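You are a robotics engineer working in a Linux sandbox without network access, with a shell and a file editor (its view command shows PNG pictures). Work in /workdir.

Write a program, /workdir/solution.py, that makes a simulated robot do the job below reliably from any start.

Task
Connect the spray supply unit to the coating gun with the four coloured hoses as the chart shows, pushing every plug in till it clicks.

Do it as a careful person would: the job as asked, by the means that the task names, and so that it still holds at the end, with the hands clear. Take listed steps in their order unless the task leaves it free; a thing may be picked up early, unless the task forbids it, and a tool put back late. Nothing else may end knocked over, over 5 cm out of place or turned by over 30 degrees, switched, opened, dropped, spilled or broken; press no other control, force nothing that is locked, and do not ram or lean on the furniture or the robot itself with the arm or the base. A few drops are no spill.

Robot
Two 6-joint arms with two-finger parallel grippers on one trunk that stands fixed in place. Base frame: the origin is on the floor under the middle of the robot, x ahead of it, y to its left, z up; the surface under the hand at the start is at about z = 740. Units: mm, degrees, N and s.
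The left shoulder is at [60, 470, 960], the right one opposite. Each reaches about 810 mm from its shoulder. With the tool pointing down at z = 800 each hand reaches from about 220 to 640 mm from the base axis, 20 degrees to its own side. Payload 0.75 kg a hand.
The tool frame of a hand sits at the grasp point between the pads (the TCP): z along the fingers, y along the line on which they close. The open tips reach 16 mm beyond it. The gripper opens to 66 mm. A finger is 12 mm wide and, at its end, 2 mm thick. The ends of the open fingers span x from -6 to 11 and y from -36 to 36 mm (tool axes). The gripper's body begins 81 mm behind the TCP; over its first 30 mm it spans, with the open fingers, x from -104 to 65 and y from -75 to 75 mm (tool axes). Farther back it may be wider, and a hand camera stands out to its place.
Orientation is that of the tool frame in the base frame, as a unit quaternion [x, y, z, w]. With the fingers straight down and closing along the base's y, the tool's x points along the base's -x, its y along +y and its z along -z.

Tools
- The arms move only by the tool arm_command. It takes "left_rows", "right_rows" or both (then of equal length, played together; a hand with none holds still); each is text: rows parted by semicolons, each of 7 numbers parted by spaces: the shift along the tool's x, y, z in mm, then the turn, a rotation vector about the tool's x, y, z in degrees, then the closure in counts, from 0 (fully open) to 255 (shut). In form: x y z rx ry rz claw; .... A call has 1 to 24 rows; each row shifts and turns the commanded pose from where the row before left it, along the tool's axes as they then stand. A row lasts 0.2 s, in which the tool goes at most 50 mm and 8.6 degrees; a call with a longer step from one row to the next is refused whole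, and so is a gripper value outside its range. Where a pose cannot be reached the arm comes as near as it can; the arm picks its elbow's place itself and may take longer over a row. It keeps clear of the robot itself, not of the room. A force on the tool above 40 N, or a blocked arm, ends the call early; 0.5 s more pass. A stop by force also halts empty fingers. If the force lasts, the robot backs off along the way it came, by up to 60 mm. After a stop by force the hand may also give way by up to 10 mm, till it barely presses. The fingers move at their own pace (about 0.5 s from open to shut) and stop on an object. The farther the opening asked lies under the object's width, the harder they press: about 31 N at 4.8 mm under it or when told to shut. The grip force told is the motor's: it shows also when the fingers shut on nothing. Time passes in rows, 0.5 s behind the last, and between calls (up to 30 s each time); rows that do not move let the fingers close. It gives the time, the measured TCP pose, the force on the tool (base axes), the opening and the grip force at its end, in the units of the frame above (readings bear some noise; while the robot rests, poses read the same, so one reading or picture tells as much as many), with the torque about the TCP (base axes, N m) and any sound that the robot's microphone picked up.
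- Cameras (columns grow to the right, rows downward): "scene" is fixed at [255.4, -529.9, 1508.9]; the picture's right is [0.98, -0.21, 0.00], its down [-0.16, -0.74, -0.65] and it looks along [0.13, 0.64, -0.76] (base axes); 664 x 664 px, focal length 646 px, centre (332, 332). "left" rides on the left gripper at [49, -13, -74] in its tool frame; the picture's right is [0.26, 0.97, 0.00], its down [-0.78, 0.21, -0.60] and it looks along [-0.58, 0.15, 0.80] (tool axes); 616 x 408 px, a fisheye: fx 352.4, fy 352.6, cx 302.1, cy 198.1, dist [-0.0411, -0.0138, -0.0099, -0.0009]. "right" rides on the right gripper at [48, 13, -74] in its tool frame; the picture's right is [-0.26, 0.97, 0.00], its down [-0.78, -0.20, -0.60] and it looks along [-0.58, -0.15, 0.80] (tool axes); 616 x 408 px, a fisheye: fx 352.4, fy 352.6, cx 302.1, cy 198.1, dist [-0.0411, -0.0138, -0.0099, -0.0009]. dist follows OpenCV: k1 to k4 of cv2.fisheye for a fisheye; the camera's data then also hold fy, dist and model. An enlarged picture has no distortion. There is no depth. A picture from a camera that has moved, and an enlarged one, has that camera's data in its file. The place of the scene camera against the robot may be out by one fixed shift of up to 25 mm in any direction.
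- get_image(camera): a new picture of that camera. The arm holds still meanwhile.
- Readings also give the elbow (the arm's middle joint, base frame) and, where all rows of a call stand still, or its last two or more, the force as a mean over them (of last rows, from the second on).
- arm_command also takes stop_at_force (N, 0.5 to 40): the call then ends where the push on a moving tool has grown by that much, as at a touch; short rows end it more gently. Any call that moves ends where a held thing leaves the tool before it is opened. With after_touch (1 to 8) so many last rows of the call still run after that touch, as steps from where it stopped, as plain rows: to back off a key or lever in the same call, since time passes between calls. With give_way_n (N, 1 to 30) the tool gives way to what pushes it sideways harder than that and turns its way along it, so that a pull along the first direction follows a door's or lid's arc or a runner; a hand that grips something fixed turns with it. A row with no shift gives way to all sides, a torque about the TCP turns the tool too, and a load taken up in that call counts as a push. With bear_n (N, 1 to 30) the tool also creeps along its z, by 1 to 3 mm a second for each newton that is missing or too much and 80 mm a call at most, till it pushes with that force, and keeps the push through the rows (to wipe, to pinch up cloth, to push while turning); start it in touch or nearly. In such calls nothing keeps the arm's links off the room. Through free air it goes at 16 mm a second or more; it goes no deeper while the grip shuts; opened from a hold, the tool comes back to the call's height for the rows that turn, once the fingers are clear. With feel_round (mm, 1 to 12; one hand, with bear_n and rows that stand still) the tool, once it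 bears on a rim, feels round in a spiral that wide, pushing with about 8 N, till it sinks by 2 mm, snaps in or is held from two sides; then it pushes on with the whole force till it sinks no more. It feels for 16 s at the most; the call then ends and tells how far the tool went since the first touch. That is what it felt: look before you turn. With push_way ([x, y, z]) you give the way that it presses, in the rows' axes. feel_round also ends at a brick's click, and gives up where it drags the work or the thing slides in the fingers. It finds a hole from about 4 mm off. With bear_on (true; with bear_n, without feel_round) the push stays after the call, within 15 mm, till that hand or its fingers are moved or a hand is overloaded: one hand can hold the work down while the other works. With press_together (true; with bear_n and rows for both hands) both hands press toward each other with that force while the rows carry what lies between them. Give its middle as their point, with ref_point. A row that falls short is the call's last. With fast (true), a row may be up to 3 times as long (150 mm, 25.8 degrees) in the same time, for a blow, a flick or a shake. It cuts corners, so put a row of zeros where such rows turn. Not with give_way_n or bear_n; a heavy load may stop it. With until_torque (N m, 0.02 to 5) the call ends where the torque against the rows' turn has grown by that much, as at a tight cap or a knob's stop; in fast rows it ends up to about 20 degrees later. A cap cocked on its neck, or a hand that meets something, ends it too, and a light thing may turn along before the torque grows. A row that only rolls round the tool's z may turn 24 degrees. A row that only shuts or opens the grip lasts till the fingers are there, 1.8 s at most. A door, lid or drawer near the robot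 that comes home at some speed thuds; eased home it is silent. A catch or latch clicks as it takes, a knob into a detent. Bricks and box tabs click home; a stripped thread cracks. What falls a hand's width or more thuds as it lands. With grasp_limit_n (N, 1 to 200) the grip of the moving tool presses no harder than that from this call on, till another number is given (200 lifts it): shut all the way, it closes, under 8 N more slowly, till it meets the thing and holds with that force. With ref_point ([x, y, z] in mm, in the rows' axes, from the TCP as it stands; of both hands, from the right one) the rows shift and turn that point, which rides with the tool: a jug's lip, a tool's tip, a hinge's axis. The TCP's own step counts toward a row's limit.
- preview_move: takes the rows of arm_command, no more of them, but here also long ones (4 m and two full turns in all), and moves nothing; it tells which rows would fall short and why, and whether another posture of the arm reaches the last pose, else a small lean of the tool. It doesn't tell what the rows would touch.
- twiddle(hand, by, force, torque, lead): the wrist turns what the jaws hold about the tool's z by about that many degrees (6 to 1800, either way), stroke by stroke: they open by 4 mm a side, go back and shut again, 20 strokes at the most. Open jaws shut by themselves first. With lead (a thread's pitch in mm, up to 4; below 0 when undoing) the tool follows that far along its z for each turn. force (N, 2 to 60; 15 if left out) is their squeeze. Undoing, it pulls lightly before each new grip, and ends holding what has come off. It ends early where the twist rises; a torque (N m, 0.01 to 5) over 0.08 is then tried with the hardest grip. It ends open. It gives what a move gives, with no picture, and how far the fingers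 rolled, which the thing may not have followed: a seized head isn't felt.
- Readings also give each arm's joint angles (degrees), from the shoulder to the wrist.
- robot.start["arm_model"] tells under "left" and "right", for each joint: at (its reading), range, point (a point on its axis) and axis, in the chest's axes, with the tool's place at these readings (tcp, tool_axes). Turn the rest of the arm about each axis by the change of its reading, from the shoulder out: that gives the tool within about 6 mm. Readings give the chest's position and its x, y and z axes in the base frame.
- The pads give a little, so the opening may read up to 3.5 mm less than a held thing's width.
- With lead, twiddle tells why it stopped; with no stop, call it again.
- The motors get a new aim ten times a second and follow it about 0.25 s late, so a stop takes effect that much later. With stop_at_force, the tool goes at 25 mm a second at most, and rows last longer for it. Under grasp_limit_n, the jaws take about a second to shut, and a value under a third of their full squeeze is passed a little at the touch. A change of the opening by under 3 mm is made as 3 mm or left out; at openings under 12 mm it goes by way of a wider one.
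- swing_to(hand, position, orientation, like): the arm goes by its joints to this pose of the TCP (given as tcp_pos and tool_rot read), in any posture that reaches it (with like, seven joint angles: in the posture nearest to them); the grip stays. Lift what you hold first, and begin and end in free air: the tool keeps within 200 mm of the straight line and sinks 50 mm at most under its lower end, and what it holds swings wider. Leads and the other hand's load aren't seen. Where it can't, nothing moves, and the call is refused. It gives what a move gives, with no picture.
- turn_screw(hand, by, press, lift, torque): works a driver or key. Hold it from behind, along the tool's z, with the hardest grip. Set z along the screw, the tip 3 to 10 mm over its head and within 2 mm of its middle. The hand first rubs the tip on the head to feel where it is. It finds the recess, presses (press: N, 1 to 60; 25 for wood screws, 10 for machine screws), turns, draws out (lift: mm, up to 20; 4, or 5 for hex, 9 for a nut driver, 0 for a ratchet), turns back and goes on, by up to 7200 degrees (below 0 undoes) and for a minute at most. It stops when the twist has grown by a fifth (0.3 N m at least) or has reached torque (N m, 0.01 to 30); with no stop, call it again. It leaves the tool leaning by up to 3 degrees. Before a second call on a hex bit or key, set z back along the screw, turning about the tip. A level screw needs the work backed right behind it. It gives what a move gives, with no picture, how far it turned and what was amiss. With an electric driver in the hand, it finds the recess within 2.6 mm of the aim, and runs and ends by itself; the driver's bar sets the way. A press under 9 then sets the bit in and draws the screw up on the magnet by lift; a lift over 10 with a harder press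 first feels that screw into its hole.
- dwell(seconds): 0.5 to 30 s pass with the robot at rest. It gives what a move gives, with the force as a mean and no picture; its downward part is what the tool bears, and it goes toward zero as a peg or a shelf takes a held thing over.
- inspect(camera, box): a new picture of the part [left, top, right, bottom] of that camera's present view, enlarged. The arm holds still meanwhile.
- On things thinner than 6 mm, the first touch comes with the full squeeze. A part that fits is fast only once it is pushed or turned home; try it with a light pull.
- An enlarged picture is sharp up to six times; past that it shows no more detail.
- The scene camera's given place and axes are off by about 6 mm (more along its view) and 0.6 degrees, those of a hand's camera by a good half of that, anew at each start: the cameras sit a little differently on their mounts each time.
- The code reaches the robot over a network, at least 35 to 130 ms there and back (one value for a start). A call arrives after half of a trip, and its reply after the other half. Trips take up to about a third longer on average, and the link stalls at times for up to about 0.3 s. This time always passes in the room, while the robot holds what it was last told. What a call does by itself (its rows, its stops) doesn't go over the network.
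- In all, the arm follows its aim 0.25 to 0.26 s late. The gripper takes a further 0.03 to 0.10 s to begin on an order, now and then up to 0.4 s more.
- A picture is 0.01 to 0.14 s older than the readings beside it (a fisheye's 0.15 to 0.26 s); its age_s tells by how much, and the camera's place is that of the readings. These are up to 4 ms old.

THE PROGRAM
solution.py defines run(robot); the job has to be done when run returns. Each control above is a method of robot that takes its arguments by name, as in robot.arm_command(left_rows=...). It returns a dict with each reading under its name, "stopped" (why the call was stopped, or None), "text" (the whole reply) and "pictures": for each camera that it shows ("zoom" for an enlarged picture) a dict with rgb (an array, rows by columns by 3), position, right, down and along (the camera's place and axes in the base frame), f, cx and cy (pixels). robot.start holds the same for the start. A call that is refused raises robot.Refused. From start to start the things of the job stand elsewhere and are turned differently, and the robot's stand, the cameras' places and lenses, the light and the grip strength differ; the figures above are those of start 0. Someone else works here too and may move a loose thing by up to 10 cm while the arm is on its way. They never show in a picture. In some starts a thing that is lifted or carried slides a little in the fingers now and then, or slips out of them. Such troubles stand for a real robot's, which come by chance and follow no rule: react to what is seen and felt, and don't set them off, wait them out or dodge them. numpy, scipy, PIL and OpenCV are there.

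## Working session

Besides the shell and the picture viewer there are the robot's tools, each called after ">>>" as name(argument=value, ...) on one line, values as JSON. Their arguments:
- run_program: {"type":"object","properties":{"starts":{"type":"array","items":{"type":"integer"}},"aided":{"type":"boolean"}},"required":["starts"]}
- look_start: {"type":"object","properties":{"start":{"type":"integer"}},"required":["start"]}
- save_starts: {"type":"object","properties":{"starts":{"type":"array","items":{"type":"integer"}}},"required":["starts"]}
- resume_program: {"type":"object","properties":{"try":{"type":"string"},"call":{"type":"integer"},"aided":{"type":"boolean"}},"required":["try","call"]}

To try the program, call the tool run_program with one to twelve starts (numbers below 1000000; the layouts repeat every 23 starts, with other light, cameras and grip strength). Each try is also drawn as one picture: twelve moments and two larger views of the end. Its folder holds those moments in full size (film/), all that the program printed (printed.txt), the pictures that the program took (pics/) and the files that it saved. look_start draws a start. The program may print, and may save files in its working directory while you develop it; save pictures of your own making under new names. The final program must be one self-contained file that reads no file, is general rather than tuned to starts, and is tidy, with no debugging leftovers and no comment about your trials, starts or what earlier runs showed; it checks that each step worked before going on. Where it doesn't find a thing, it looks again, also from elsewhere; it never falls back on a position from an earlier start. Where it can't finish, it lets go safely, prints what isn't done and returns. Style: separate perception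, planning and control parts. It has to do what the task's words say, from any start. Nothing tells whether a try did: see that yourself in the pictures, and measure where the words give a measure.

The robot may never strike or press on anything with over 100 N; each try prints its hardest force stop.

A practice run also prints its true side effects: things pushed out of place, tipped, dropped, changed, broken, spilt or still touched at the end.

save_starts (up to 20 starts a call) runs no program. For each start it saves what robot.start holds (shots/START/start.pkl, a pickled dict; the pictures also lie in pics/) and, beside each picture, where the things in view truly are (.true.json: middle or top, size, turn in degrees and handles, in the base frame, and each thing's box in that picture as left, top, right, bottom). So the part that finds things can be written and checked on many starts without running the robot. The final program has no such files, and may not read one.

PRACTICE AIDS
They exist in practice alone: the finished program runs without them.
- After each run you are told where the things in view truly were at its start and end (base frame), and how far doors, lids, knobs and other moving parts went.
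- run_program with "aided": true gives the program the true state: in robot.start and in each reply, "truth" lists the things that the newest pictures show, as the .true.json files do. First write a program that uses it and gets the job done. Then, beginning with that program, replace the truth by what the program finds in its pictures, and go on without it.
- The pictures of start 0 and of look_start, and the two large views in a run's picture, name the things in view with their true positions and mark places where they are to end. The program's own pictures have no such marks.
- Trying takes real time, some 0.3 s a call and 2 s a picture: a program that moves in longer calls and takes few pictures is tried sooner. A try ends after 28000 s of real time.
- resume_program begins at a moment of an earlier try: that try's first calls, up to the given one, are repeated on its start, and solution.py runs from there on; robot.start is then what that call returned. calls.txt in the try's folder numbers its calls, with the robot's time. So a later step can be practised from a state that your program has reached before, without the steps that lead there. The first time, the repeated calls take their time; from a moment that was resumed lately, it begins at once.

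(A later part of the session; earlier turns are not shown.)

```bash
cd /workdir; cat parts/40_job.py
```

```text
class Job:
    """The steps of the job, from finding the units to checking the plugs."""
    MOST_TRIES = 10
    # The force in N and the lean (see plugging_pose) of each push, till the plug clicks.
    PUSHES = ((17, (0, 0)), (20, (0, 0)), (20, (2, 0)), (20, (0, 2)), (20, (0, -2)), (20, (-2, 0)), (24, (0, 0)))
    # The catch takes a little before the plug is right home; these follow while it seems so far short of its seat.
    LAST_PUSHES = ((12, (0, 0), 0.0), (16, (2, 0), 1.5))

    def __init__(self, robot):
        self.robot = robot
        self.bench = Bench(robot.start)
        self.arms = {side: Arm(robot, side, self.bench) for side in ('left', 'right')}
        self.parked = set()
        self.links = []

    # ----- The room that the arms share

    def boxes(self):
        return self.bench.boxes() + [plug_box(link.socket) for link in self.links if link.done]

    def park(self, arm):
        if arm.side not in self.parked:
            arm.travel(Pose(np.array([270, 500 * arm.chain.outward, 990.0]), tool_axes(0, 0)), self.boxes())
            self.parked.add(arm.side)

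    def use(self, side):
        """The arm on this side, with the other one out of its way."""
        self.park(self.arms['left' if side == 'right' else 'right'])
        self.parked.discard(side)
        return self.arms[side]

    def look_at(self, side, target, distance, ways):
        """A picture of the target, from the first of these ways that the arm reaches; or None."""
        hand = viewpoint(self.arms[side].chain, self.arms[side].mount, target, distance, ways, self.boxes())
        if hand is None:
            return None
        try:
            arm = self.use(side)
            arm.asked_opening = FULL_OPENING
            arm.travel(hand, self.boxes())
        except Setback as setback:
            print(f'On the way to a picture, {setback}')
            return None
        return arm.look()

    def overlook(self, target, distance, pitch):
        """A picture of the target from the front, by the handier arm if it can take one; or None."""
        sides = sorted(self.arms, key=lambda side: (np.linalg.norm(self.arms[side].chain.shoulder - target)
                                                    + 120 * (side in self.parked)))
        views = (self.look_at(side, target, distance, inward(self.arms[side].chain, pitch)) for side in sides)
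        return next(filter(None, views), None)

    # ----- Finding things

    def find_unit(self, side, unit):
        """Finds the unit's sockets from above and from the front, which also shows how the hand truly lies."""
        arm = self.arms[side]
        row = socket_row(arm.find_fingers(self.robot.start['pictures'][side]), unit)
        first = np.array([480, 230 if unit == 'supply' else 0, SOCKET_Z])
        targets = [first + shift * Y_AXIS for shift in (0, 110, -110, 220, -220, 55, -55, 165, -165, 0)]
        for target in targets:
            view = self.look_at(side, row.mean(0) if len(row) else target, 340, inward(arm.chain, 0))
            view = view and arm.find_fingers(view.picture)
            seen, row = len(row), [] if view is None else socket_row(view, unit)
            if len(row) == 4:
                self.bench.add_rings(side, view, unit, range(4), sharpened(view, row, unit))
                return self.calibrate(side, unit)
            if len(row) < seen:
                row = []
        raise Setback(f'the sockets of the {unit} unit were not found')

    def calibrate(self, side, unit):
        """Sights the unit's sockets from several ways, which shows how the arm's joints truly stand."""
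        for distance, pitch, yaws in ((215, 25, (0, 15, 30)), (240, 10, (60, 45, 30)), (240, 10, (-55, -40, -25, -10))):
            ways = inward(self.arms[side].chain, pitch, yaws)
            view = self.look_at(side, self.bench.socket(unit, 1.5), distance, ways)
            if view is not None:
                view = self.arms[side].find_fingers(view.picture)
                indices, rings = known_rings(view, self.bench.socket(unit, np.arange(4)))
                if len(rings) > 1:
                    self.bench.add_rings(side, view, unit, indices, sharpened(view, rings, unit))

    def read_labels(self, side, unit):
        """Pictures of the labels above the unit's sockets."""
        arm, labels = self.arms[side], {}
        areas = np.array([label_points(self.bench.socket(unit, index), unit) for index in range(4)])
        for aside in (15, 60, -60, 110, -110):
            target = self.bench.socket(unit, 1.5) + [0, aside * arm.chain.outward, 20]
            if self.look_at(side, target, 310, inward(arm.chain, 20)):
                view = arm.look(areas.reshape(-1, 3))
                for index, area in enumerate(areas):
                    if view.shows(area).mean() > 0.98:
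                        labels.setdefault(index, printed(view, area))
            if len(labels) == len(areas):
                return [labels[index] for index in sorted(labels)]
        raise Setback(f'the labels of the {unit} unit could not be read')

    def read_chart(self, side, unit):
        """For each hose colour, the index of its socket on the unit."""
        labels = self.read_labels(side, unit)
        around = self.bench.socket(unit, 1.5) + [215, -25, 110]
        other = 'left' if side == 'right' else 'right'
        for distance, hand, aside in itertools.product((400, 460, 340), (side, other), (0, -80, 80)):
            arm, target = self.arms[hand], around + aside * Y_AXIS
            for _ in range(3):
                view = self.look_at(hand, target, distance, inward(arm.chain, 12))
                fields = view and chart_fields(view, unit, around)
                if not fields:
                    break
                points = np.reshape(list(fields.values()), (-1, 3))
                if len(fields) == len(VIVID) and (column := read_column(arm.look(points), fields, labels)):
                    return column
                target = points.mean(0) - 20 * OUTWARD[unit] * Y_AXIS  # the bars have to show, too
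        raise Setback(f'the chart could not be read for the {unit} unit')

    def may_lie_at(self, view, colour, places):
        """Which of these places lie over the working area, and away from the colour's plug that is home."""
        middle = min(x for x, _ in self.bench.middles.values()) - 120
        likely = np.abs(places[:, 0] - middle) < 190
        for link in self.links:
            if link.colour == colour and link.done:
                likely &= view.shows(view.at_height(view.project(places), TABLE), [plug_box(link.socket, 9)])
                likely &= np.linalg.norm((places - link.socket)[:, :2], axis=1) > 90
        return likely

    def note_plugs(self, view, links):
        """Gives each plug in the view to the open link of its colour that expects one nearest to it."""
        for colour in {link.colour for link in links}:
            ends = [link for link in self.links if link.colour == colour and not link.done]
            found = find_plugs(view, colour, self.boxes(), partial(self.may_lie_at, view, colour),
                               any(end.lost for end in ends))
            for end in ends:
                found += find_in_socket(view, colour, end.socket, self.boxes()) if end.tries else []
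            for plug, _ in sorted(found, key=lambda each: each[1]):
                link = min(ends, key=lambda end: np.linalg.norm(end.place - plug.p))
                if link in links:
                    link.plug = plug
        for link in links:
            link.place = link.place if link.plug is None else link.plug.p

    def table_targets(self, beyond):
        """Places along the table in front of the units, up to so far beyond the middles of their rows of sockets."""
        (face, left), (_, right) = self.bench.middles['supply'], self.bench.middles['gun']
        return [np.array([face - 110, y, TABLE]) for y in np.arange(right - beyond, left + beyond, 115)]

    def overview(self):
        """Looks along the hoses, for their plugs and for which hose lies across which."""
        for target in self.table_targets(175):
            view = self.overlook(target, 330, -18)
            if view is not None:
                self.note_plugs(view, [link for link in self.links if link.plug is None])
                for upper, lower, y in crossings(view, target, self.boxes()):
                    for link, top in itertools.product(self.links, repeat=2):
                        if ((top.colour, link.colour) == (upper, lower) and top.unit == link.unit
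                                and link.beyond(y * Y_AXIS) > -60):
                            link.under.add(top)

    def survey(self, links):
        """Looks over the table till the plugs of these links are found, the likeliest places first."""
        for pitch, beyond in ((-18, 275), (0, 335)):
            targets = self.table_targets(beyond)
            while targets and (missing := [link for link in links if link.plug is None]):
                gaps = [min(abs(link.place[1] - y) for link in missing) for _, y, _ in targets]
                view = self.overlook(targets.pop(np.argmin(gaps)), 330, pitch)
                if view is not None:
                    self.note_plugs(view, missing)

    # ----- Taking a plug

    def plan(self, link, obstacles, only_shift):
        """How to take the link's plug: to plug it in, or else to lay it in a better place."""
        boxes, plans = self.boxes(), []
        for arm in self.arms.values():
            plans += [] if only_shift else plugging_plans(arm.chain, link.plug, obstacles, link.socket, boxes)
            plans += shifting_plans(arm.chain, link.plug, obstacles, boxes)
        variety = np.random.default_rng(link.tries).uniform(0, 2 * (link.tries - link.shifts - 1), len(plans))
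        detour = 9 + 6 * link.shifts
        costs = {plan: plan.cost + extra + 2 * (plan.side in self.parked) + (0 if plan.plugs_in else detour)
                 for plan, extra in zip(plans, variety)}
        while costs:
            plan = min(costs, key=lambda each: costs[each] + link.handicaps[each.side])
            del costs[plan]
            arm, above = self.arms[plan.side], backed(plan.hand, 70)
            if arm.chain.reaches(plan.hand) and arm.chain.reaches(above):
                if plan.side in self.parked or arm.can_go(above, backed(plan.hand, -4)):
                    return plan
                link.handicaps[plan.side] += 1.5
        raise Setback('there is no way to take the plug')

    def examine(self, link, plan):
        """Measures the link's plug from above, with the hand that is to take it. Returns the picture."""
        view = self.look_at(plan.side, link.plug.p, 195, downward(self.arms[plan.side].chain.angles(plan.hand)[0]))
        if view is None:
            link.handicaps[plan.side] += 10
            raise Setback('the plug cannot be seen from close by')
        self.note_plugs(view, [link])
        close_up = self.arms[plan.side].look(round_plug(link.plug, 20))
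        self.measure(close_up, link, [3, 3, 1.5, 6, 5])
        for top in self.neighbours(link):
            if top not in link.pinned_by and lies_on(close_up, top.colour, link.plug):
                link.pinned_by.add(top)
                raise Setback(f'the {top.colour} hose lies on the plug and has to go first')
        return view

    def measure(self, view, link, spread):
        """Sharpens what is known of the plug's pose, if its outline is clear. A hose may hide much of its colour."""
        plug, support, match = fit_loose_plug(view, link.colour, link.plug, spread, self.bench.boxes(), link.aloft)
        if support > 0.45 and match > (0.15 if support > 0.55 else 0.3):
            link.plug, link.place = plug, plug.p
        elif support < 0.3 or best_match(view, link.colour, link.plug, [1.5, 1.5, 1, 2, 2, 0.1])[1] < 0.35:
            link.plug = None
            raise Setback('the plug is not where it was expected')

    def take_hold(self, arm, link, grasp):
        """Shuts the fingers on the plug. Returns the hand's pose in the plug's frame."""
        arm.asked_opening, hand = grasp.opening, grasp.on(link.plug)
        arm.move(*route(arm.chain, arm.pose, backed(hand, 70), grasp.opening + 10, self.boxes()), backed(hand, 36))
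        self.measure(arm.look(round_plug(link.plug, 20)), link, [3, 3, 2.5, 2.5, 3])
        hand = grasp.on(link.plug)
        arm.reach(backed(hand, 18), 2.0)
        arm.reach(backed(hand, grasp.rise), 2.2)
        if grasp.rise > 0.8:
            arm.grip(grasp.width + 1)
            arm.move(hand)
        grip = replace(grasp, skew=0, pitch=grasp.pitch - link.plug.tilt, roll=0).hand
        link.plug = None
        arm.grip(0)
        self.check_hold(arm, grasp.on_hose)
        return grip

    def pick(self, arm, link, grasp, slide):
        """Takes the plug, slides it free and lifts it. Returns the hand's pose in the plug's frame."""
        stuck = link.in_socket
        grip = self.take_hold(arm, link, grasp)
        if stuck:
            self.pull_out(arm, grip)
        else:
            free = arm.pose.shifted(slide + 8 * Z_AXIS)
            if slide.any() and clearance(stacked([free]), grasp.width, self.boxes()) > 4 and arm.chain.reaches(free):
                arm.move(arm.pose.shifted(8 * Z_AXIS), free, stride=10.0)
            arm.move(backed(arm.pose, 55))
            arm.anchor()
        self.check_hold(arm, grasp.on_hose)
        return grip

    @staticmethod
    def check_hold(arm, on_hose=False):
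        low, high = (2.5, 9) if on_hose else (12, 19.5)
        if not low < arm.opening < high:
            raise Setback(f'the fingers are {arm.opening:.0f} mm apart, so they do not hold the plug')

    def held(self, view, link, grip):
        """The hand's pose in the frame of the plug that it holds, as the view shows it."""
        fits = []
        for pitch in (0, 15, -15, 30, -30):
            prior = (view.hand @ grip.inverse()).varied([0, 0, 0, 0, pitch, 0])
            fits.append(fit_plug(view, link.colour, prior, [4, 0.7, 3, 3, 8]))
            if fits[-1][1] > 0.56:
                break
        plug, support, _ = max(fits, key=lambda fit: fit[1] + 0.2 * fit[2])
        if support < 0.42:
            raise Setback('the plug has moved too far in the fingers')
        return rolled_to(plug, -view.hand.R[:, 2]).inverse() @ view.hand

    def put_down(self, arm, link, spot, grasp):
        hand = backed(spot @ grasp.upright, 4)
        arm.travel(backed(hand, 30), self.boxes())
        arm.reach(hand, 3.0)
        link.place = spot.p
        self.let_go(arm, grasp.opening)

    def let_go(self, arm, opening):
        arm.grip(opening)
        arm.move(backed(arm.pose, 70))
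        arm.anchor()

    def fetch(self, link):
        """Looks along the table's front edge for the link's hose, and draws it in where it hangs over."""
        for target in self.table_targets(175)[::link.outward]:
            view = self.overlook(target, 330, -18)
            edge = np.array([link.socket[0] - TABLE_DEPTH, *target[1:]])
            if view and (plan := plan_fetch(self.bench.chains.values(), link, overhang(view, link.colour, edge))):
                self.draw_in(*plan)

    def draw_in(self, side, hands):
        """Pinches the hose and takes it through these poses. The next picture shows whether it has come along."""
        arm, opening = self.use(side), FETCHING_GRASPS[0].opening
        arm.asked_opening = opening
        arm.travel(backed(hands[0], 36), self.boxes())
        try:
            arm.move(backed(hands[0], 2), stride=10.0)
            arm.grip(0)
            if arm.opening > 9:
                raise Setback('the fingers have caught more than the hose')
            arm.move(backed(hands[0], 60), *hands[1:])
        finally:
            self.let_go(arm, opening)

    # ----- Plugging in

    def sight(self, arm, link, socket, grip, within):
        """A picture of the held plug before its socket, the hold on the plug, and a test for what the plug hides."""
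        self.check_hold(arm)
        around = socket + grid([0], [-1, 1], [-1, 1]) * (within + 13)
        view = arm.look(np.vstack([around, round_plug(arm.pose @ grip.inverse(), 5)]))
        grip = self.held(view, link, grip)
        return view, grip, behind_plug(view, view.hand @ grip.inverse())

    def find_socket(self, arm, link, grip, roll):
        """Carries the plug to its socket. Returns the socket's place and the hold on the plug, from one picture."""
        expected = link.socket
        below = 0.7 * max(arm.chain.angles(grip)[1] - 24, 0)  # the flatter the fingers lie, the more the plug hides
        middle = abs(arm.mount.p[1]) - 6  # the camera looks between the fingers from one side
        for aside in (middle, middle + 9, middle - 10):
            arm.travel(plugging_pose(grip, expected - [0, aside * arm.chain.outward, below], roll, 45), self.boxes())
            view, grip, hidden = self.sight(arm, link, expected, grip, 16)
            for guess in find_rings(view, expected, (26, 26), hidden):
                socket, support = fit_ring(view, guess, RING_RADIUS[link.unit], [6, 6, 6], hidden)
                if support > 0.3 and np.abs(guess - expected).max() <= 16:
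                    return socket, grip
        raise Setback('the socket was not seen')

    def choose_roll(self, arm, link, grip):
        roll, cost = best_roll(arm.chain, grip, link.socket, self.boxes())
        if cost > 26 or grip.local(np.zeros(3))[2] > TIP_Z + 1.5 or arm.chain.angles(grip)[1] > 50:
            raise Setback('the plug lies badly in the fingers')
        return roll

    def plug_in(self, arm, link, grip):
        grip = self.held(arm.look(round_plug(arm.pose @ grip.inverse(), 8)), link, grip)
        roll = self.choose_roll(arm, link, grip)
        socket, grip = self.find_socket(arm, link, grip, roll)
        for _ in range(3):
            arm.move(plugging_pose(grip, socket, roll, 28), stride=10.0)
            view, grip, hidden = self.sight(arm, link, socket, grip, 6)
            self.choose_roll(arm, link, grip)
            ring, support = max((fit_ring(view, socket + shift, RING_RADIUS[link.unit], [3, 6, 6], hidden)
                                 for shift in grid([0], [0, -2, 2], [0, -2, 2])), key=lambda fit: fit[1])
            socket = ring if support > 0.35 else socket
            if self.push_home(arm, grip, socket, roll):
                link.done, link.place = True, link.socket
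                return self.let_go(arm, 26)
            self.check_hold(arm)
            self.pull_out(arm, grip)
            arm.move(plugging_pose(grip, socket, roll, 45))
            arm.anchor()
        raise Setback('the plug did not click in')

    def push_home(self, arm, grip, socket, roll):
        """Sets the plug's tip into the socket and pushes, wiggling it if need be. Returns whether it clicked."""
        plug, socket = grip.local(np.zeros(3)), socket + 0.8 * Z_AXIS  # the hand sinks as it goes in

        def short():
            return socket[0] - SEAT - arm.pose.place(plug)[0]

        for stops in ((15,), (38, 15), (38, 15)):  # a new run-up lets the joints settle anew
            arm.move(*(plugging_pose(grip, socket, roll, by) for by in stops), stride=5.0)
            if np.linalg.norm((arm.pose.place(plug) - socket)[1:]) < 2.2:
                break
        arm.move(plugging_pose(grip, socket, roll, 6.5), stride=3.0)
        arm.sounds.clear()
        if short() > 10:
            arm.push(plugging_pose(grip, socket, roll, 5), plug, 6)
        for force, lean in self.PUSHES:
            if arm.heard('snap') or not -1 < short() < 10:
                break
            arm.push(plugging_pose(grip, socket, roll, 2, lean), plug, force)
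        for force, lean, slack in self.LAST_PUSHES:
            if arm.heard('snap') and short() > slack:
                arm.push(plugging_pose(grip, socket, roll, 0, lean), plug, force)
        return arm.heard('snap')

    def press_again(self, arm, link, grasp):
        """Pushes in a plug that stands out of its socket. The last check shows whether it has gone home."""
        link.pressed = True
        plug = self.take_hold(arm, link, grasp).local(np.zeros(3))
        home = arm.pose.shifted(3 * X_AXIS)
        for force in (14, 20):
            arm.push(home, plug, force)
        link.done, link.place = True, link.socket
        self.let_go(arm, grasp.opening)

    @staticmethod
    def pull_out(arm, grip):
        """Draws the held plug straight out of the socket."""
        out = arm.pose.shifted(-20 * X_AXIS)
        for force in (2, 10, 18, 26):
            arm.push(out, grip.local(np.zeros(3)), -force)
            if arm.pose.p[0] < out.p[0] + 10:
                return
        raise Setback('the plug sticks in the socket')

    # ----- The whole job

    def prepare(self, link, only_shift):
        """Finds the link's plug, and settles on a plan with the hand that has looked at it last.

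        Returns the plan, that hand's picture and what lies round the plug.
        """
        self.survey([link])
        if link.plug is None:
            link.lost = True
            self.fetch(link)
            raise Setback('the plug was not found')
        plan = self.plan(link, np.zeros((0, 3)), only_shift)
        for _ in range(3):
            side, view = plan.side, self.examine(link, plan)
            obstacles = clutter(view, link.colour, link.plug, self.boxes())
            plan = self.plan(link, obstacles, only_shift)
            if plan.side == side:
                return plan, view, obstacles
        raise Setback('neither hand can take the plug')

    def connect(self, link, only_shift):
        """Takes the link's plug, and plugs it in or lays it in a better place.

        With only_shift, that is where it can rest while others are plugged in. If a loose hose leaves the fingers
        no room beside the plug, that hose is laid aside instead.
        """
        link.tries += 1
        plan, view, obstacles = self.prepare(link, only_shift)
        for beside in self.neighbours(link) if plan.cost > 10 and not only_shift else ():
            if beside.shifts < 2 and lies_on(view, beside.colour, link.plug, margin=4):
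                return self.connect(beside, only_shift=True)
        arm = self.arms[plan.side]
        least = max(link.beyond(link.rest), link.beyond(link.place)) - 20 if only_shift else 60
        if not plan.plugs_in:
            link.shifts += 1
            table = link.socket * [1, 1, 0] + [-110, link.outward * max(least, link.beyond(link.place)), TABLE]
            view = self.look_at(plan.side, table, 330, inward(arm.chain, -18)) or view
        spot = plan_spot(self.bench.chains.values(), arm.chain, link, plan.grasp, least, view, self.boxes())
        if spot is None and not plan.plugs_in:
            link.handicaps[plan.side] += 3
            raise Setback('there is no better place for the plug')
        spot = spot or lying([*link.place[:2], TABLE + HEX_RADIUS], link.plug.heading)
        try:
            if link.in_socket and plan.plugs_in and not link.pressed:
                return self.press_again(arm, link, plan.grasp)
            grip = self.pick(arm, link, plan.grasp, slide_free(link.plug, plan.grasp, obstacles))
            if plan.plugs_in:
                self.plug_in(arm, link, grip)
            else:
                self.put_down(arm, link, spot, plan.grasp)
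                link.plug = spot
        except Setback:
            self.recover(arm, link, spot, plan.grasp)
            raise
        finally:
            link.drag_other()

    def recover(self, arm, link, spot, grasp):
        """Lays down what the hand holds, and takes the hand up."""
        if arm.asked_opening == 0 and arm.opening > 2 and arm.pose.p[2] > TABLE + 35:
            with suppress(Setback):
                arm.move(arm.pose.shifted(-np.clip(arm.pose.p[0] - link.socket[0] + 50, 0, 40) * X_AXIS))
                return self.put_down(arm, link, spot, grasp)
        if not link.done:
            link.place = np.array([*arm.pose.p[:2], TABLE])
        self.let_go(arm, grasp.opening)

    def lay_out(self, columns):
        """Makes the links from the chart's columns, which give for each unit and colour the index of a socket."""
        for colour in columns['supply']:
            ends = [Link(colour, unit, column[colour], self.bench.socket(unit, column[colour]),
                         self.bench.socket(unit, 1.5) + [-110, 130 * OUTWARD[unit], -50])
                    for unit, column in columns.items()]
            ends[0].other, ends[1].other = ends[::-1]
            self.links += ends

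    def open_links(self):
        return [link for link in self.links if not link.done and link.tries < self.MOST_TRIES]

    def neighbours(self, link):
        return [each for each in self.open_links() if each.unit == link.unit and each is not link]

    def connect_all(self):
        while links := self.open_links():
            self.survey([link for link in links if link.other.done and not link.lost])
            link = min(links, key=lambda each: lateness(each, self.links))
            only_shift = link.other in links and link.other.exposed and link.other.tries < 3
            link = link.other if only_shift else link
            try:
                self.connect(link, only_shift)
                if link.done and link.other.done:
                    for each in self.open_links():
                        each.plug = None
                    self.survey(self.open_links())
            except Setback as setback:
                print(f'{link}: {setback}')

    def check(self, unit):
        """Looks whether the unit's plugs are still home. One that two pictures show standing out is open again."""
        plugged = [link for link in self.links if link.done and link.unit == unit]
        doubts = dict.fromkeys(plugged, 0)
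        for pitch, aside in ((0, 0), (10, 50), (10, -50), (-10, 0)):
            view = doubts and self.overlook(self.bench.socket(unit, 1.5) + [-SEAT, aside, 0], 270, pitch)
            if view:
                arm = next(arm for side, arm in self.arms.items() if side not in self.parked)
                gaps = {link: stand_out(arm.look(round_plug(seated(link.socket), 14)), link.colour, link.socket,
                                        self.bench.boxes()) for link in plugged}
                usual = np.median([gap for gap in gaps.values() if np.isfinite(gap)] or [0])
                excess = {link: gaps[link] - usual - (2.7 if link.pressed else 1.5) for link in doubts}
                doubts = {link: count + (excess[link] > 0) for link, count in doubts.items()
                          if excess[link] > 0 or np.isnan(excess[link])}
        for link in (link for link, count in doubts.items() if count >= 2):
            print(f'{link}: the plug is no longer home')
            link.done, link.plug = False, None

    def work(self):
        columns = {}
        for side, unit in (('left', 'supply'), ('right', 'gun')):
            self.find_unit(side, unit)
            columns[unit] = self.read_chart(side, unit)
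        self.lay_out(columns)
        self.overview()
        self.survey(self.links)
        while self.open_links():
            self.connect_all()
            for unit in columns:
                self.check(unit)


def run(robot):
    job = Job(robot)
    try:
        job.work()
    except Setback as setback:
        print(f'The job is not done: {setback}')
    for arm in job.arms.values():
        with suppress(Setback):
            job.park(arm)
    for link in job.links:
        if not link.done:
            print(f'Not done: {link}')
```

>>> run_program(starts=[2001,2002,2003,2004,2005,2006,2007,2008,2009,2010,2011,2012])

```text
start 2001: the program ran to its end; ended at 532 s after 352 calls; force stops 8, the hardest at 40 N; side effects: none; picture: runs/063_start2001/film.png
truly, at the start (base frame, mm): blue spray hose middle [459.0, 17.0, 744.0]; blue hose plug middle [479.0, 273.0, 747.0], turned -5.0 degrees; blue hose plug middle [439.0, -240.0, 747.0], turned 176.0 degrees; yellow spray hose middle [299.0, 88.0, 744.0]; yellow hose plug middle [302.0, 345.0, 747.0], turned -1.0 degrees; yellow hose plug middle [296.0, -169.0, 747.0], turned 179.0 degrees; red spray hose middle [431.0, 92.0, 744.0]; red hose plug middle [444.0, 348.0, 747.0], turned 2.0 degrees; red hose plug middle [408.0, -164.0, 747.0], turned 177.0 degrees; white spray hose middle [401.0, 160.0, 746.0]; white hose plug middle [369.0, 415.0, 748.0], turned -178.0 degrees; white hose plug middle [468.0, -86.0, 748.0], turned 19.0 degrees; brass basket nut middle [512.0, -370.0, 746.0], turned 90.0 degrees
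truly, at the end (base frame, mm): blue spray hose middle [390.0, 148.0, 765.0]; blue hose plug middle [494.0, 313.0, 790.0], turned -89.0 degrees; blue hose plug middle [494.0, -23.0, 790.0], turned -89.0 degrees; yellow spray hose middle [376.0, 142.0, 767.0]; yellow hose plug middle [493.0, 267.0, 790.0], turned -88.0 degrees; yellow hose plug middle [494.0, 69.0, 790.0], turned -89.0 degrees; red spray hose middle [381.0, 89.0, 767.0]; red hose plug middle [493.0, 222.0, 790.0], turned -89.0 degrees; red hose plug middle [494.0, -69.0, 790.0], turned -90.0 degrees; white spray hose middle [365.0, 93.0, 770.0]; white hose plug middle [494.0, 176.0, 790.0], turned 90.0 degrees; white hose plug middle [494.0, 23.0, 790.0], turned 90.0 degrees; basket top plate middle [402.0, -450.0, 752.0], turned -90.0 degrees; basket frame middle [492.0, -620.0, 788.0], turned -90.0 degrees; brass basket nut middle [512.0, -480.0, 746.0], turned 90.0 degrees; brass basket nut middle [512.0, -425.0, 746.0], turned 90.0 degrees

start 2002: the program ran to its end; ended at 511 s after 325 calls; force stops 9, the hardest at 40 N; side effects: none; picture: runs/063_start2002/film.png
truly, at the start (base frame, mm): blue spray hose middle [452.0, -99.0, 744.0]; blue hose plug middle [433.0, 157.0, 747.0], turned 4.0 degrees; blue hose plug middle [471.0, -355.0, 747.0], turned -175.0 degrees; yellow spray hose middle [298.0, 50.0, 744.0]; yellow hose plug middle [294.0, 307.0, 747.0], turned 1.0 degrees; yellow hose plug middle [301.0, -206.0, 747.0], turned -179.0 degrees; red spray hose middle [469.0, 6.0, 744.0]; red hose plug middle [458.0, 262.0, 747.0], turned 2.0 degrees; red hose plug middle [481.0, -251.0, 747.0], turned -177.0 degrees; white spray hose middle [353.0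, -9.0, 744.0]; white hose plug middle [343.0, 248.0, 747.0], turned 2.0 degrees; white hose plug middle [363.0, -265.0, 747.0], turned -178.0 degrees
truly, at the end (base frame, mm): blue spray hose middle [390.0, 48.0, 766.0]; blue hose plug middle [494.0, 213.0, 790.0], turned -88.0 degrees; blue hose plug middle [494.0, -123.0, 790.0], turned -91.0 degrees; yellow spray hose middle [371.0, 45.0, 766.0]; yellow hose plug middle [494.0, 168.0, 790.0], turned -90.0 degrees; yellow hose plug middle [494.0, -31.0, 790.0], turned -89.0 degrees; red spray hose middle [385.0, -2.0, 767.0]; red hose plug middle [494.0, 122.0, 790.0], turned -90.0 degrees; red hose plug middle [494.0, -169.0, 790.0], turned -91.0 degrees; white spray hose middle [364.0, -6.0, 769.0]; white hose plug middle [494.0, 76.0, 790.0], turned -91.0 degrees; white hose plug middle [494.0, -77.0, 790.0], turned -90.0 degrees; basket top plate middle [402.0, -550.0, 752.0], turned -90.0 degrees; brass basket nut middle [512.0, -525.0, 746.0], turned 90.0 degrees; brass basket nut middle [512.0, -470.0, 746.0], turned 90.0 degrees; brass basket nut middle [512.0, -580.0, 746.0], turned 90.0 degrees

start 2003: the program ran to its end; ended at 496 s after 312 calls; force stops 8, the hardest at 40 N; side effects: none; picture: runs/063_start2003/film.png
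truly, at the start (base frame, mm): blue spray hose middle [400.0, 44.0, 746.0]; blue hose plug middle [404.0, 300.0, 747.0], turned 0.0 degrees; blue hose plug middle [413.0, -213.0, 747.0], turned -172.0 degrees; yellow spray hose middle [253.0, 8.0, 744.0]; yellow hose plug middle [261.0, 265.0, 747.0], turned -2.0 degrees; yellow hose plug middle [246.0, -248.0, 747.0], turned 178.0 degrees; red spray hose middle [425.0, -63.0, 744.0]; red hose plug middle [375.0, 188.0, 747.0], turned 9.0 degrees; red hose plug middle [482.0, -314.0, 747.0], turned -164.0 degrees; white spray hose middle [288.0, 138.0, 744.0]; white hose plug middle [295.0, 395.0, 747.0], turned -1.0 degrees; white hose plug middle [282.0, -119.0, 747.0], turned 179.0 degrees; hose chart middle [679.0, 51.0, 885.0], turned -90.0 degrees
truly, at the end (base frame, mm): blue spray hose middle [341.0, 96.0, 770.0]; blue hose plug middle [444.0, 264.0, 790.0], turned 90.0 degrees; blue hose plug middle [444.0, -73.0, 790.0], turned 89.0 degrees; yellow spray hose middle [325.0, 88.0, 768.0]; yellow hose plug middle [444.0, 18.0, 790.0], turned -88.0 degrees; red spray hose middle [332.0, 38.0, 766.0]; red hose plug middle [444.0, -119.0, 790.0], turned -91.0 degrees; white spray hose middle [315.0, 59.0, 766.0]; white hose plug middle [443.0, -27.0, 789.0], turned -92.0 degrees; basket top plate middle [352.0, -500.0, 752.0], turned -90.0 degrees; brass basket nut middle [462.0, -530.0, 746.0], turned 90.0 degrees; brass basket nut middle [462.0, -475.0, 746.0], turned 90.0 degrees; brass basket nut middle [462.0, -420.0, 746.0], turned 90.0 degrees; basket hanger rod middle [537.0, -500.0, 790.0], turned 90.0 degrees; basket frame middle [442.0, -670.0, 788.0], turned -90.0 degrees; hanger stand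 middle [537.0, -500.0, 753.0], turned -90.0 degrees

start 2004: the program ran to its end; ended at 527 s after 323 calls; force stops 11, the hardest at 40 N; side effects: none; picture: runs/063_start2004/film.png
truly, at the start (base frame, mm): blue spray hose middle [353.0, 1.0, 747.0]; blue hose plug middle [385.0, 256.0, 748.0], turned -7.0 degrees; blue hose plug middle [344.0, -256.0, 748.0], turned -177.0 degrees; yellow spray hose middle [351.0, 8.0, 746.0]; yellow hose plug middle [292.0, 257.0, 747.0], turned 10.0 degrees; yellow hose plug middle [425.0, -237.0, 748.0], turned -163.0 degrees; red spray hose middle [459.0, 102.0, 744.0]; red hose plug middle [406.0, 353.0, 747.0], turned 12.0 degrees; red hose plug middle [512.0, -149.0, 747.0], turned -168.0 degrees; white spray hose middle [358.0, 72.0, 746.0]; white hose plug middle [334.0, 328.0, 747.0], turned 6.0 degrees; white hose plug middle [361.0, -183.0, 748.0], turned 175.0 degrees; brass basket nut middle [512.0, -370.0, 746.0], turned 90.0 degrees
truly, at the end (base frame, mm): blue spray hose middle [389.0, 144.0, 773.0]; blue hose plug middle [493.0, 313.0, 790.0], turned -87.0 degrees; blue hose plug middle [494.0, -22.0, 790.0], turned -91.0 degrees; yellow spray hose middle [375.0, 140.0, 766.0]; yellow hose plug middle [493.0, 267.0, 790.0], turned -87.0 degrees; yellow hose plug middle [494.0, 69.0, 790.0], turned -88.0 degrees; red spray hose middle [383.0, 95.0, 767.0]; red hose plug middle [494.0, 222.0, 790.0], turned -90.0 degrees; red hose plug middle [494.0, -68.0, 789.0], turned -90.0 degrees; white spray hose middle [364.0, 96.0, 768.0]; white hose plug middle [494.0, 177.0, 790.0], turned -100.0 degrees; white hose plug middle [494.0, 23.0, 790.0], turned -88.0 degrees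; basket top plate middle [402.0, -450.0, 752.0], turned -90.0 degrees; basket frame middle [492.0, -620.0, 788.0], turned -90.0 degrees; brass basket nut middle [512.0, -480.0, 746.0], turned 90.0 degrees; brass basket nut middle [512.0, -425.0, 746.0], turned 90.0 degrees
yellow hose to socket 1 of the gun unit: the plug cannot be seen from close by
yellow hose to socket 1 of the gun unit: the right arm was stopped: stopped in row 4 (right hand): the force on the tool passed its limit at 40 N (the readings are from after the stop); the commanded pose is now the measured one
blue hose to socket 3 of the gun unit: the left arm did not get to its place

start 2005: the program ran to its end; ended at 536 s after 349 calls; force stops 13, the hardest at 40 N; side effects: none; picture: runs/063_start2005/film.png
truly, at the start (base frame, mm): blue spray hose middle [484.0, 142.0, 748.0]; blue hose plug middle [447.0, 396.0, 748.0], turned -164.0 degrees; blue hose plug middle [493.0, -114.0, 747.0], turned -2.0 degrees; yellow spray hose middle [301.0, 146.0, 744.0]; yellow hose plug middle [306.0, 402.0, 747.0], turned -1.0 degrees; yellow hose plug middle [296.0, -111.0, 747.0], turned 179.0 degrees; red spray hose middle [402.0, 58.0, 744.0]; red hose plug middle [413.0, 315.0, 747.0], turned -2.0 degrees; red hose plug middle [391.0, -198.0, 747.0], turned 178.0 degrees; white spray hose middle [450.0, 237.0, 744.0]; white hose plug middle [482.0, 492.0, 747.0], turned -7.0 degrees; white hose plug middle [432.0, -19.0, 747.0], turned -179.0 degrees
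truly, at the end (base frame, mm): blue spray hose middle [388.0, 192.0, 767.0]; blue hose plug middle [493.0, 363.0, 790.0], turned 94.0 degrees; blue hose plug middle [493.0, 28.0, 789.0], turned 85.0 degrees; yellow spray hose middle [377.0, 193.0, 767.0]; yellow hose plug middle [494.0, 318.0, 790.0], turned -90.0 degrees; yellow hose plug middle [494.0, 119.0, 790.0], turned -89.0 degrees; red spray hose middle [386.0, 150.0, 766.0]; red hose plug middle [494.0, 272.0, 790.0], turned -91.0 degrees; red hose plug middle [493.0, -18.0, 790.0], turned -94.0 degrees; white spray hose middle [366.0, 160.0, 766.0]; white hose plug middle [494.0, 226.0, 790.0], turned -90.0 degrees; white hose plug middle [493.0, 72.0, 790.0], turned -88.0 degrees; basket top plate middle [402.0, -400.0, 752.0], turned -90.0 degrees; basket frame middle [492.0, -570.0, 788.0], turned -90.0 degrees; glass basket tube middle [422.0, -723.0, 787.0], turned -90.0 degrees; brass basket nut middle [512.0, -430.0, 746.0], turned 90.0 degrees
white hose to socket 2 of the gun unit: the plug cannot be seen from close by

start 2006: the program ran to its end; ended at 548 s after 356 calls; force stops 8, the hardest at 40 N; side effects: none; picture: runs/063_start2006/film.png
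truly, at the start (base frame, mm): blue spray hose middle [334.0, 65.0, 744.0]; blue hose plug middle [355.0, 321.0, 747.0], turned -1.0 degrees; blue hose plug middle [289.0, -187.0, 747.0], turned 167.0 degrees; yellow spray hose middle [240.0, 134.0, 744.0]; yellow hose plug middle [244.0, 391.0, 747.0], turned -1.0 degrees; yellow hose plug middle [236.0, -123.0, 747.0], turned 179.0 degrees; red spray hose middle [410.0, 226.0, 747.0]; red hose plug middle [446.0, 480.0, 748.0], turned 1.0 degrees; red hose plug middle [338.0, -21.0, 748.0], turned 168.0 degrees; white spray hose middle [412.0, 143.0, 744.0]; white hose plug middle [399.0, 399.0, 747.0], turned 3.0 degrees; white hose plug middle [426.0, -113.0, 747.0], turned -177.0 degrees; hose chart middle [694.0, 102.0, 885.0], turned -99.0 degrees; brass basket nut middle [462.0, -320.0, 746.0], turned 90.0 degrees
truly, at the end (base frame, mm): blue spray hose middle [341.0, 199.0, 762.0]; blue hose plug middle [443.0, 364.0, 789.0], turned -91.0 degrees; blue hose plug middle [443.0, 28.0, 789.0], turned -90.0 degrees; yellow spray hose middle [318.0, 222.0, 765.0]; yellow hose plug middle [444.0, 318.0, 790.0], turned -90.0 degrees; yellow hose plug middle [444.0, 119.0, 790.0], turned -90.0 degrees; red spray hose middle [330.0, 134.0, 769.0]; red hose plug middle [443.0, 272.0, 790.0], turned -89.0 degrees; red hose plug middle [444.0, -18.0, 790.0], turned -92.0 degrees; white spray hose middle [314.0, 153.0, 768.0]; white hose plug middle [444.0, 226.0, 790.0], turned -90.0 degrees; white hose plug middle [444.0, 73.0, 790.0], turned -89.0 degrees; basket top plate middle [352.0, -400.0, 752.0], turned -90.0 degrees; basket frame middle [442.0, -570.0, 788.0], turned -90.0 degrees; glass basket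 tube middle [372.0, -723.0, 787.0], turned -90.0 degrees; brass basket nut middle [462.0, -430.0, 746.0], turned 90.0 degrees

start 2007: the program ran to its end; ended at 482 s after 313 calls; force stops 7, the hardest at 40 N; side effects: none; picture: runs/063_start2007/film.png
truly, at the start (base frame, mm): blue spray hose middle [412.0, 41.0, 744.0]; blue hose plug middle [393.0, 297.0, 747.0], turned 4.0 degrees; blue hose plug middle [431.0, -215.0, 747.0], turned -176.0 degrees; yellow spray hose middle [228.0, 93.0, 744.0]; yellow hose plug middle [227.0, 350.0, 747.0], turned 0.0 degrees; yellow hose plug middle [229.0, -164.0, 747.0], turned -180.0 degrees; red spray hose middle [379.0, 172.0, 744.0]; red hose plug middle [373.0, 429.0, 747.0], turned 1.0 degrees; red hose plug middle [384.0, -85.0, 747.0], turned -179.0 degrees; white spray hose middle [270.0, 158.0, 744.0]; white hose plug middle [265.0, 415.0, 747.0], turned 1.0 degrees; white hose plug middle [275.0, -99.0, 747.0], turned -179.0 degrees
truly, at the end (base frame, mm): blue spray hose middle [340.0, 145.0, 764.0]; blue hose plug middle [444.0, 314.0, 790.0], turned -89.0 degrees; blue hose plug middle [443.0, -22.0, 790.0], turned -92.0 degrees; yellow spray hose middle [325.0, 149.0, 771.0]; yellow hose plug middle [444.0, 268.0, 790.0], turned -90.0 degrees; yellow hose plug middle [443.0, 68.0, 790.0], turned -87.0 degrees; red spray hose middle [335.0, 99.0, 767.0]; red hose plug middle [444.0, 222.0, 790.0], turned -88.0 degrees; red hose plug middle [443.0, -68.0, 790.0], turned -95.0 degrees; white spray hose middle [316.0, 110.0, 767.0]; white hose plug middle [444.0, 176.0, 790.0], turned -90.0 degrees; white hose plug middle [444.0, 23.0, 790.0], turned -89.0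 degrees; basket top plate middle [352.0, -450.0, 752.0], turned -90.0 degrees; basket frame middle [442.0, -620.0, 788.0], turned -90.0 degrees; brass basket nut middle [462.0, -480.0, 746.0], turned 90.0 degrees; brass basket nut middle [462.0, -425.0, 746.0], turned 90.0 degrees

start 2008: the program ran to its end; ended at 505 s after 306 calls; force stops 6, the hardest at 40 N; side effects: none; picture: runs/063_start2008/film.png
truly, at the start (base frame, mm): blue spray hose middle [396.0, -4.0, 744.0]; blue hose plug middle [336.0, 246.0, 747.0], turned 13.0 degrees; blue hose plug middle [454.0, -254.0, 747.0], turned -168.0 degrees; yellow spray hose middle [246.0, 45.0, 744.0]; yellow hose plug middle [233.0, 301.0, 747.0], turned 3.0 degrees; yellow hose plug middle [258.0, -212.0, 747.0], turned -177.0 degrees; red spray hose middle [437.0, 102.0, 745.0]; red hose plug middle [429.0, 359.0, 747.0], turned 6.0 degrees; red hose plug middle [418.0, -153.0, 748.0], turned 171.0 degrees; white spray hose middle [304.0, 45.0, 744.0]; white hose plug middle [291.0, 301.0, 747.0], turned 3.0 degrees; white hose plug middle [316.0, -212.0, 747.0], turned -177.0 degrees; brass basket nut middle [462.0, -420.0, 746.0], turned 90.0 degrees; hose chart middle [717.0, 28.0, 885.0], turned -86.0 degrees
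truly, at the end (base frame, mm): blue spray hose middle [342.0, 84.0, 763.0]; blue hose plug middle [443.0, 263.0, 790.0], turned -86.0 degrees; blue hose plug middle [444.0, -73.0, 790.0], turned -91.0 degrees; yellow spray hose middle [316.0, 107.0, 768.0]; yellow hose plug middle [443.0, 218.0, 790.0], turned -88.0 degrees; yellow hose plug middle [444.0, 19.0, 790.0], turned -89.0 degrees; red spray hose middle [350.0, 60.0, 768.0]; red hose plug middle [443.0, 173.0, 791.0], turned -94.0 degrees; red hose plug middle [444.0, -119.0, 790.0], turned -91.0 degrees; white spray hose middle [315.0, 61.0, 769.0]; white hose plug middle [444.0, -27.0, 790.0], turned -89.0 degrees; basket top plate middle [352.0, -500.0, 752.0], turned -90.0 degrees; brass basket nut middle [462.0, -530.0, 746.0], turned 90.0 degrees; brass basket nut middle [462.0, -475.0, 746.0], turned 90.0 degrees; brass basket nut middle [462.0, -420.0, 746.0], turned 90.0 degrees; basket hanger rod middle [537.0, -500.0, 790.0], turned 90.0 degrees

start 2009: the program ran to its end; ended at 572 s after 371 calls; force stops 9, the hardest at 40 N; side effects: none; picture: runs/063_start2009/film.png
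truly, at the start (base frame, mm): blue spray hose middle [320.0, -45.0, 744.0]; blue hose plug middle [313.0, 212.0, 747.0], turned 4.0 degrees; blue hose plug middle [321.0, -302.0, 747.0], turned -179.0 degrees; yellow spray hose middle [294.0, 122.0, 744.0]; yellow hose plug middle [297.0, 379.0, 747.0], turned 0.0 degrees; yellow hose plug middle [297.0, -135.0, 747.0], turned -178.0 degrees; red spray hose middle [489.0, 28.0, 744.0]; red hose plug middle [474.0, 285.0, 747.0], turned 3.0 degrees; red hose plug middle [503.0, -228.0, 747.0], turned -177.0 degrees; white spray hose middle [357.0, 41.0, 744.0]; white hose plug middle [329.0, 293.0, 747.0], turned 1.0 degrees; white hose plug middle [446.0, -197.0, 747.0], turned -148.0 degrees
truly, at the end (base frame, mm): blue spray hose middle [388.0, 92.0, 766.0]; blue hose plug middle [493.0, 263.0, 790.0], turned -85.0 degrees; blue hose plug middle [493.0, -72.0, 790.0], turned -93.0 degrees; yellow spray hose middle [381.0, 118.0, 771.0]; yellow hose plug middle [493.0, 218.0, 789.0], turned -93.0 degrees; yellow hose plug middle [494.0, 19.0, 790.0], turned -89.0 degrees; red spray hose middle [388.0, 52.0, 767.0]; red hose plug middle [493.0, 172.0, 790.0], turned -91.0 degrees; red hose plug middle [494.0, -118.0, 790.0], turned -91.0 degrees; white spray hose middle [365.0, 56.0, 766.0]; white hose plug middle [493.0, 127.0, 789.0], turned -92.0 degrees; white hose plug middle [494.0, -27.0, 790.0], turned -89.0 degrees; basket top plate middle [402.0, -500.0, 752.0], turned -90.0 degrees; brass basket nut middle [512.0, -475.0, 746.0], turned 90.0 degrees; brass basket nut middle [512.0, -530.0, 746.0], turned 90.0 degrees; basket frame middle [492.0, -670.0, 788.0], turned -90.0 degrees

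start 2010: the program ran to its end; ended at 547 s after 347 calls; force stops 10, the hardest at 40 N; side effects: none; picture: runs/063_start2010/film.png
truly, at the start (base frame, mm): blue spray hose middle [410.0, 154.0, 744.0]; blue hose plug middle [402.0, 409.0, 747.0], turned -1.0 degrees; blue hose plug middle [442.0, -101.0, 747.0], turned -172.0 degrees; yellow spray hose middle [242.0, -1.0, 744.0]; yellow hose plug middle [236.0, 256.0, 747.0], turned 1.0 degrees; yellow hose plug middle [248.0, -257.0, 747.0], turned -179.0 degrees; red spray hose middle [384.0, 81.0, 744.0]; red hose plug middle [387.0, 338.0, 747.0], turned 0.0 degrees; red hose plug middle [366.0, -174.0, 747.0], turned 172.0 degrees; white spray hose middle [292.0, 96.0, 744.0]; white hose plug middle [308.0, 352.0, 747.0], turned -4.0 degrees; white hose plug middle [277.0, -161.0, 747.0], turned 176.0 degrees; brass basket nut middle [462.0, -420.0, 746.0], turned 90.0 degrees
truly, at the end (base frame, mm): blue spray hose middle [342.0, 101.0, 765.0]; blue hose plug middle [444.0, 264.0, 790.0], turned -90.0 degrees; blue hose plug middle [444.0, -73.0, 790.0], turned -90.0 degrees; yellow spray hose middle [319.0, 97.0, 769.0]; yellow hose plug middle [444.0, 218.0, 790.0], turned -90.0 degrees; yellow hose plug middle [444.0, 19.0, 790.0], turned -89.0 degrees; red spray hose middle [337.0, 48.0, 764.0]; red hose plug middle [444.0, 172.0, 790.0], turned -90.0 degrees; red hose plug middle [444.0, -118.0, 790.0], turned -92.0 degrees; white spray hose middle [314.0, 51.0, 768.0]; white hose plug middle [444.0, 126.0, 789.0], turned -91.0 degrees; white hose plug middle [444.0, -27.0, 790.0], turned -90.0 degrees; basket top plate middle [352.0, -500.0, 752.0],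 turned -90.0 degrees; brass basket nut middle [462.0, -475.0, 746.0], turned 90.0 degrees; brass basket nut middle [462.0, -530.0, 746.0], turned 90.0 degrees; brass basket nut middle [462.0, -420.0, 746.0], turned 90.0 degrees
blue hose to socket 3 of the gun unit: the right arm was stopped: stopped in row 3 (right hand): the held thing left the tool; the commanded pose is now the measured one

start 2011: the program ran to its end; ended at 458 s after 307 calls; force stops 5, the hardest at 40 N; side effects: none; picture: runs/063_start2011/film.png
truly, at the start (base frame, mm): blue spray hose middle [413.0, 298.0, 745.0]; blue hose plug middle [355.0, 548.0, 747.0], turned 10.0 degrees; blue hose plug middle [484.0, 51.0, 747.0], turned -162.0 degrees; yellow spray hose middle [304.0, 84.0, 744.0]; yellow hose plug middle [288.0, 340.0, 747.0], turned 4.0 degrees; yellow hose plug middle [321.0, -172.0, 747.0], turned -175.0 degrees; red spray hose middle [404.0, 154.0, 744.0]; red hose plug middle [470.0, 402.0, 747.0], turned -15.0 degrees; red hose plug middle [377.0, -100.0, 747.0], turned -175.0 degrees; white spray hose middle [319.0, 267.0, 744.0]; white hose plug middle [289.0, 522.0, 747.0], turned 7.0 degrees; white hose plug middle [341.0, 11.0, 747.0], turned -178.0 degrees
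truly, at the end (base frame, mm): blue spray hose middle [387.0, 246.0, 769.0]; blue hose plug middle [494.0, 413.0, 790.0], turned -87.0 degrees; blue hose plug middle [493.0, 78.0, 790.0], turned -94.0 degrees; yellow spray hose middle [379.0, 252.0, 772.0]; yellow hose plug middle [494.0, 368.0, 790.0], turned -90.0 degrees; yellow hose plug middle [494.0, 169.0, 790.0], turned -89.0 degrees; red spray hose middle [385.0, 194.0, 765.0]; red hose plug middle [494.0, 322.0, 790.0], turned -89.0 degrees; red hose plug middle [494.0, 31.0, 790.0], turned -91.0 degrees; white spray hose middle [365.0, 208.0, 767.0]; white hose plug middle [493.0, 276.0, 790.0], turned -91.0 degrees; white hose plug middle [494.0, 123.0, 790.0], turned -89.0 degrees; basket frame middle [492.0, -520.0, 788.0], turned -90.0 degrees; basket top plate middle [402.0, -350.0, 752.0], turned -90.0 degrees; glass basket tube middle [482.0, -673.0, 787.0], turned -90.0 degrees; brass basket nut middle [512.0, -380.0, 746.0], turned 90.0 degrees

start 2012: the program ran to its end; ended at 457 s after 302 calls; force stops 10, the hardest at 40 N; side effects: none; picture: runs/063_start2012/film.png
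truly, at the start (base frame, mm): blue spray hose middle [531.0, 51.0, 744.0]; blue hose plug middle [547.0, 308.0, 747.0], turned -3.0 degrees; blue hose plug middle [524.0, -206.0, 747.0], turned -178.0 degrees; yellow spray hose middle [343.0, 69.0, 744.0]; yellow hose plug middle [332.0, 326.0, 747.0], turned 3.0 degrees; yellow hose plug middle [354.0, -187.0, 747.0], turned -177.0 degrees; red spray hose middle [482.0, 194.0, 744.0]; red hose plug middle [526.0, 445.0, 747.0], turned -14.0 degrees; red hose plug middle [470.0, -62.0, 747.0], turned -179.0 degrees; white spray hose middle [432.0, 147.0, 744.0]; white hose plug middle [465.0, 402.0, 747.0], turned -7.0 degrees; white hose plug middle [400.0, -107.0, 747.0], turned 173.0 degrees
truly, at the end (base frame, mm): blue spray hose middle [440.0, 142.0, 765.0]; blue hose plug middle [544.0, 314.0, 790.0], turned -90.0 degrees; blue hose plug middle [543.0, -23.0, 789.0], turned -90.0 degrees; yellow spray hose middle [419.0, 177.0, 764.0]; yellow hose plug middle [544.0, 268.0, 790.0], turned -90.0 degrees; yellow hose plug middle [544.0, 69.0, 790.0], turned -90.0 degrees; red spray hose middle [435.0, 96.0, 768.0]; red hose plug middle [544.0, 222.0, 790.0], turned -90.0 degrees; red hose plug middle [543.0, -68.0, 789.0], turned -90.0 degrees; white spray hose middle [415.0, 111.0, 769.0]; white hose plug middle [544.0, 23.0, 790.0], turned -90.0 degrees; basket top plate middle [452.0, -450.0, 752.0], turned -90.0 degrees; basket frame middle [542.0, -620.0, 788.0], turned -90.0 degrees; brass basket nut middle [562.0, -480.0, 746.0], turned 90.0 degrees; brass basket nut middle [562.0, -425.0, 746.0], turned 90.0 degrees; glass basket tube middle [472.0, -773.0, 787.0], turned -90.0 degrees
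```

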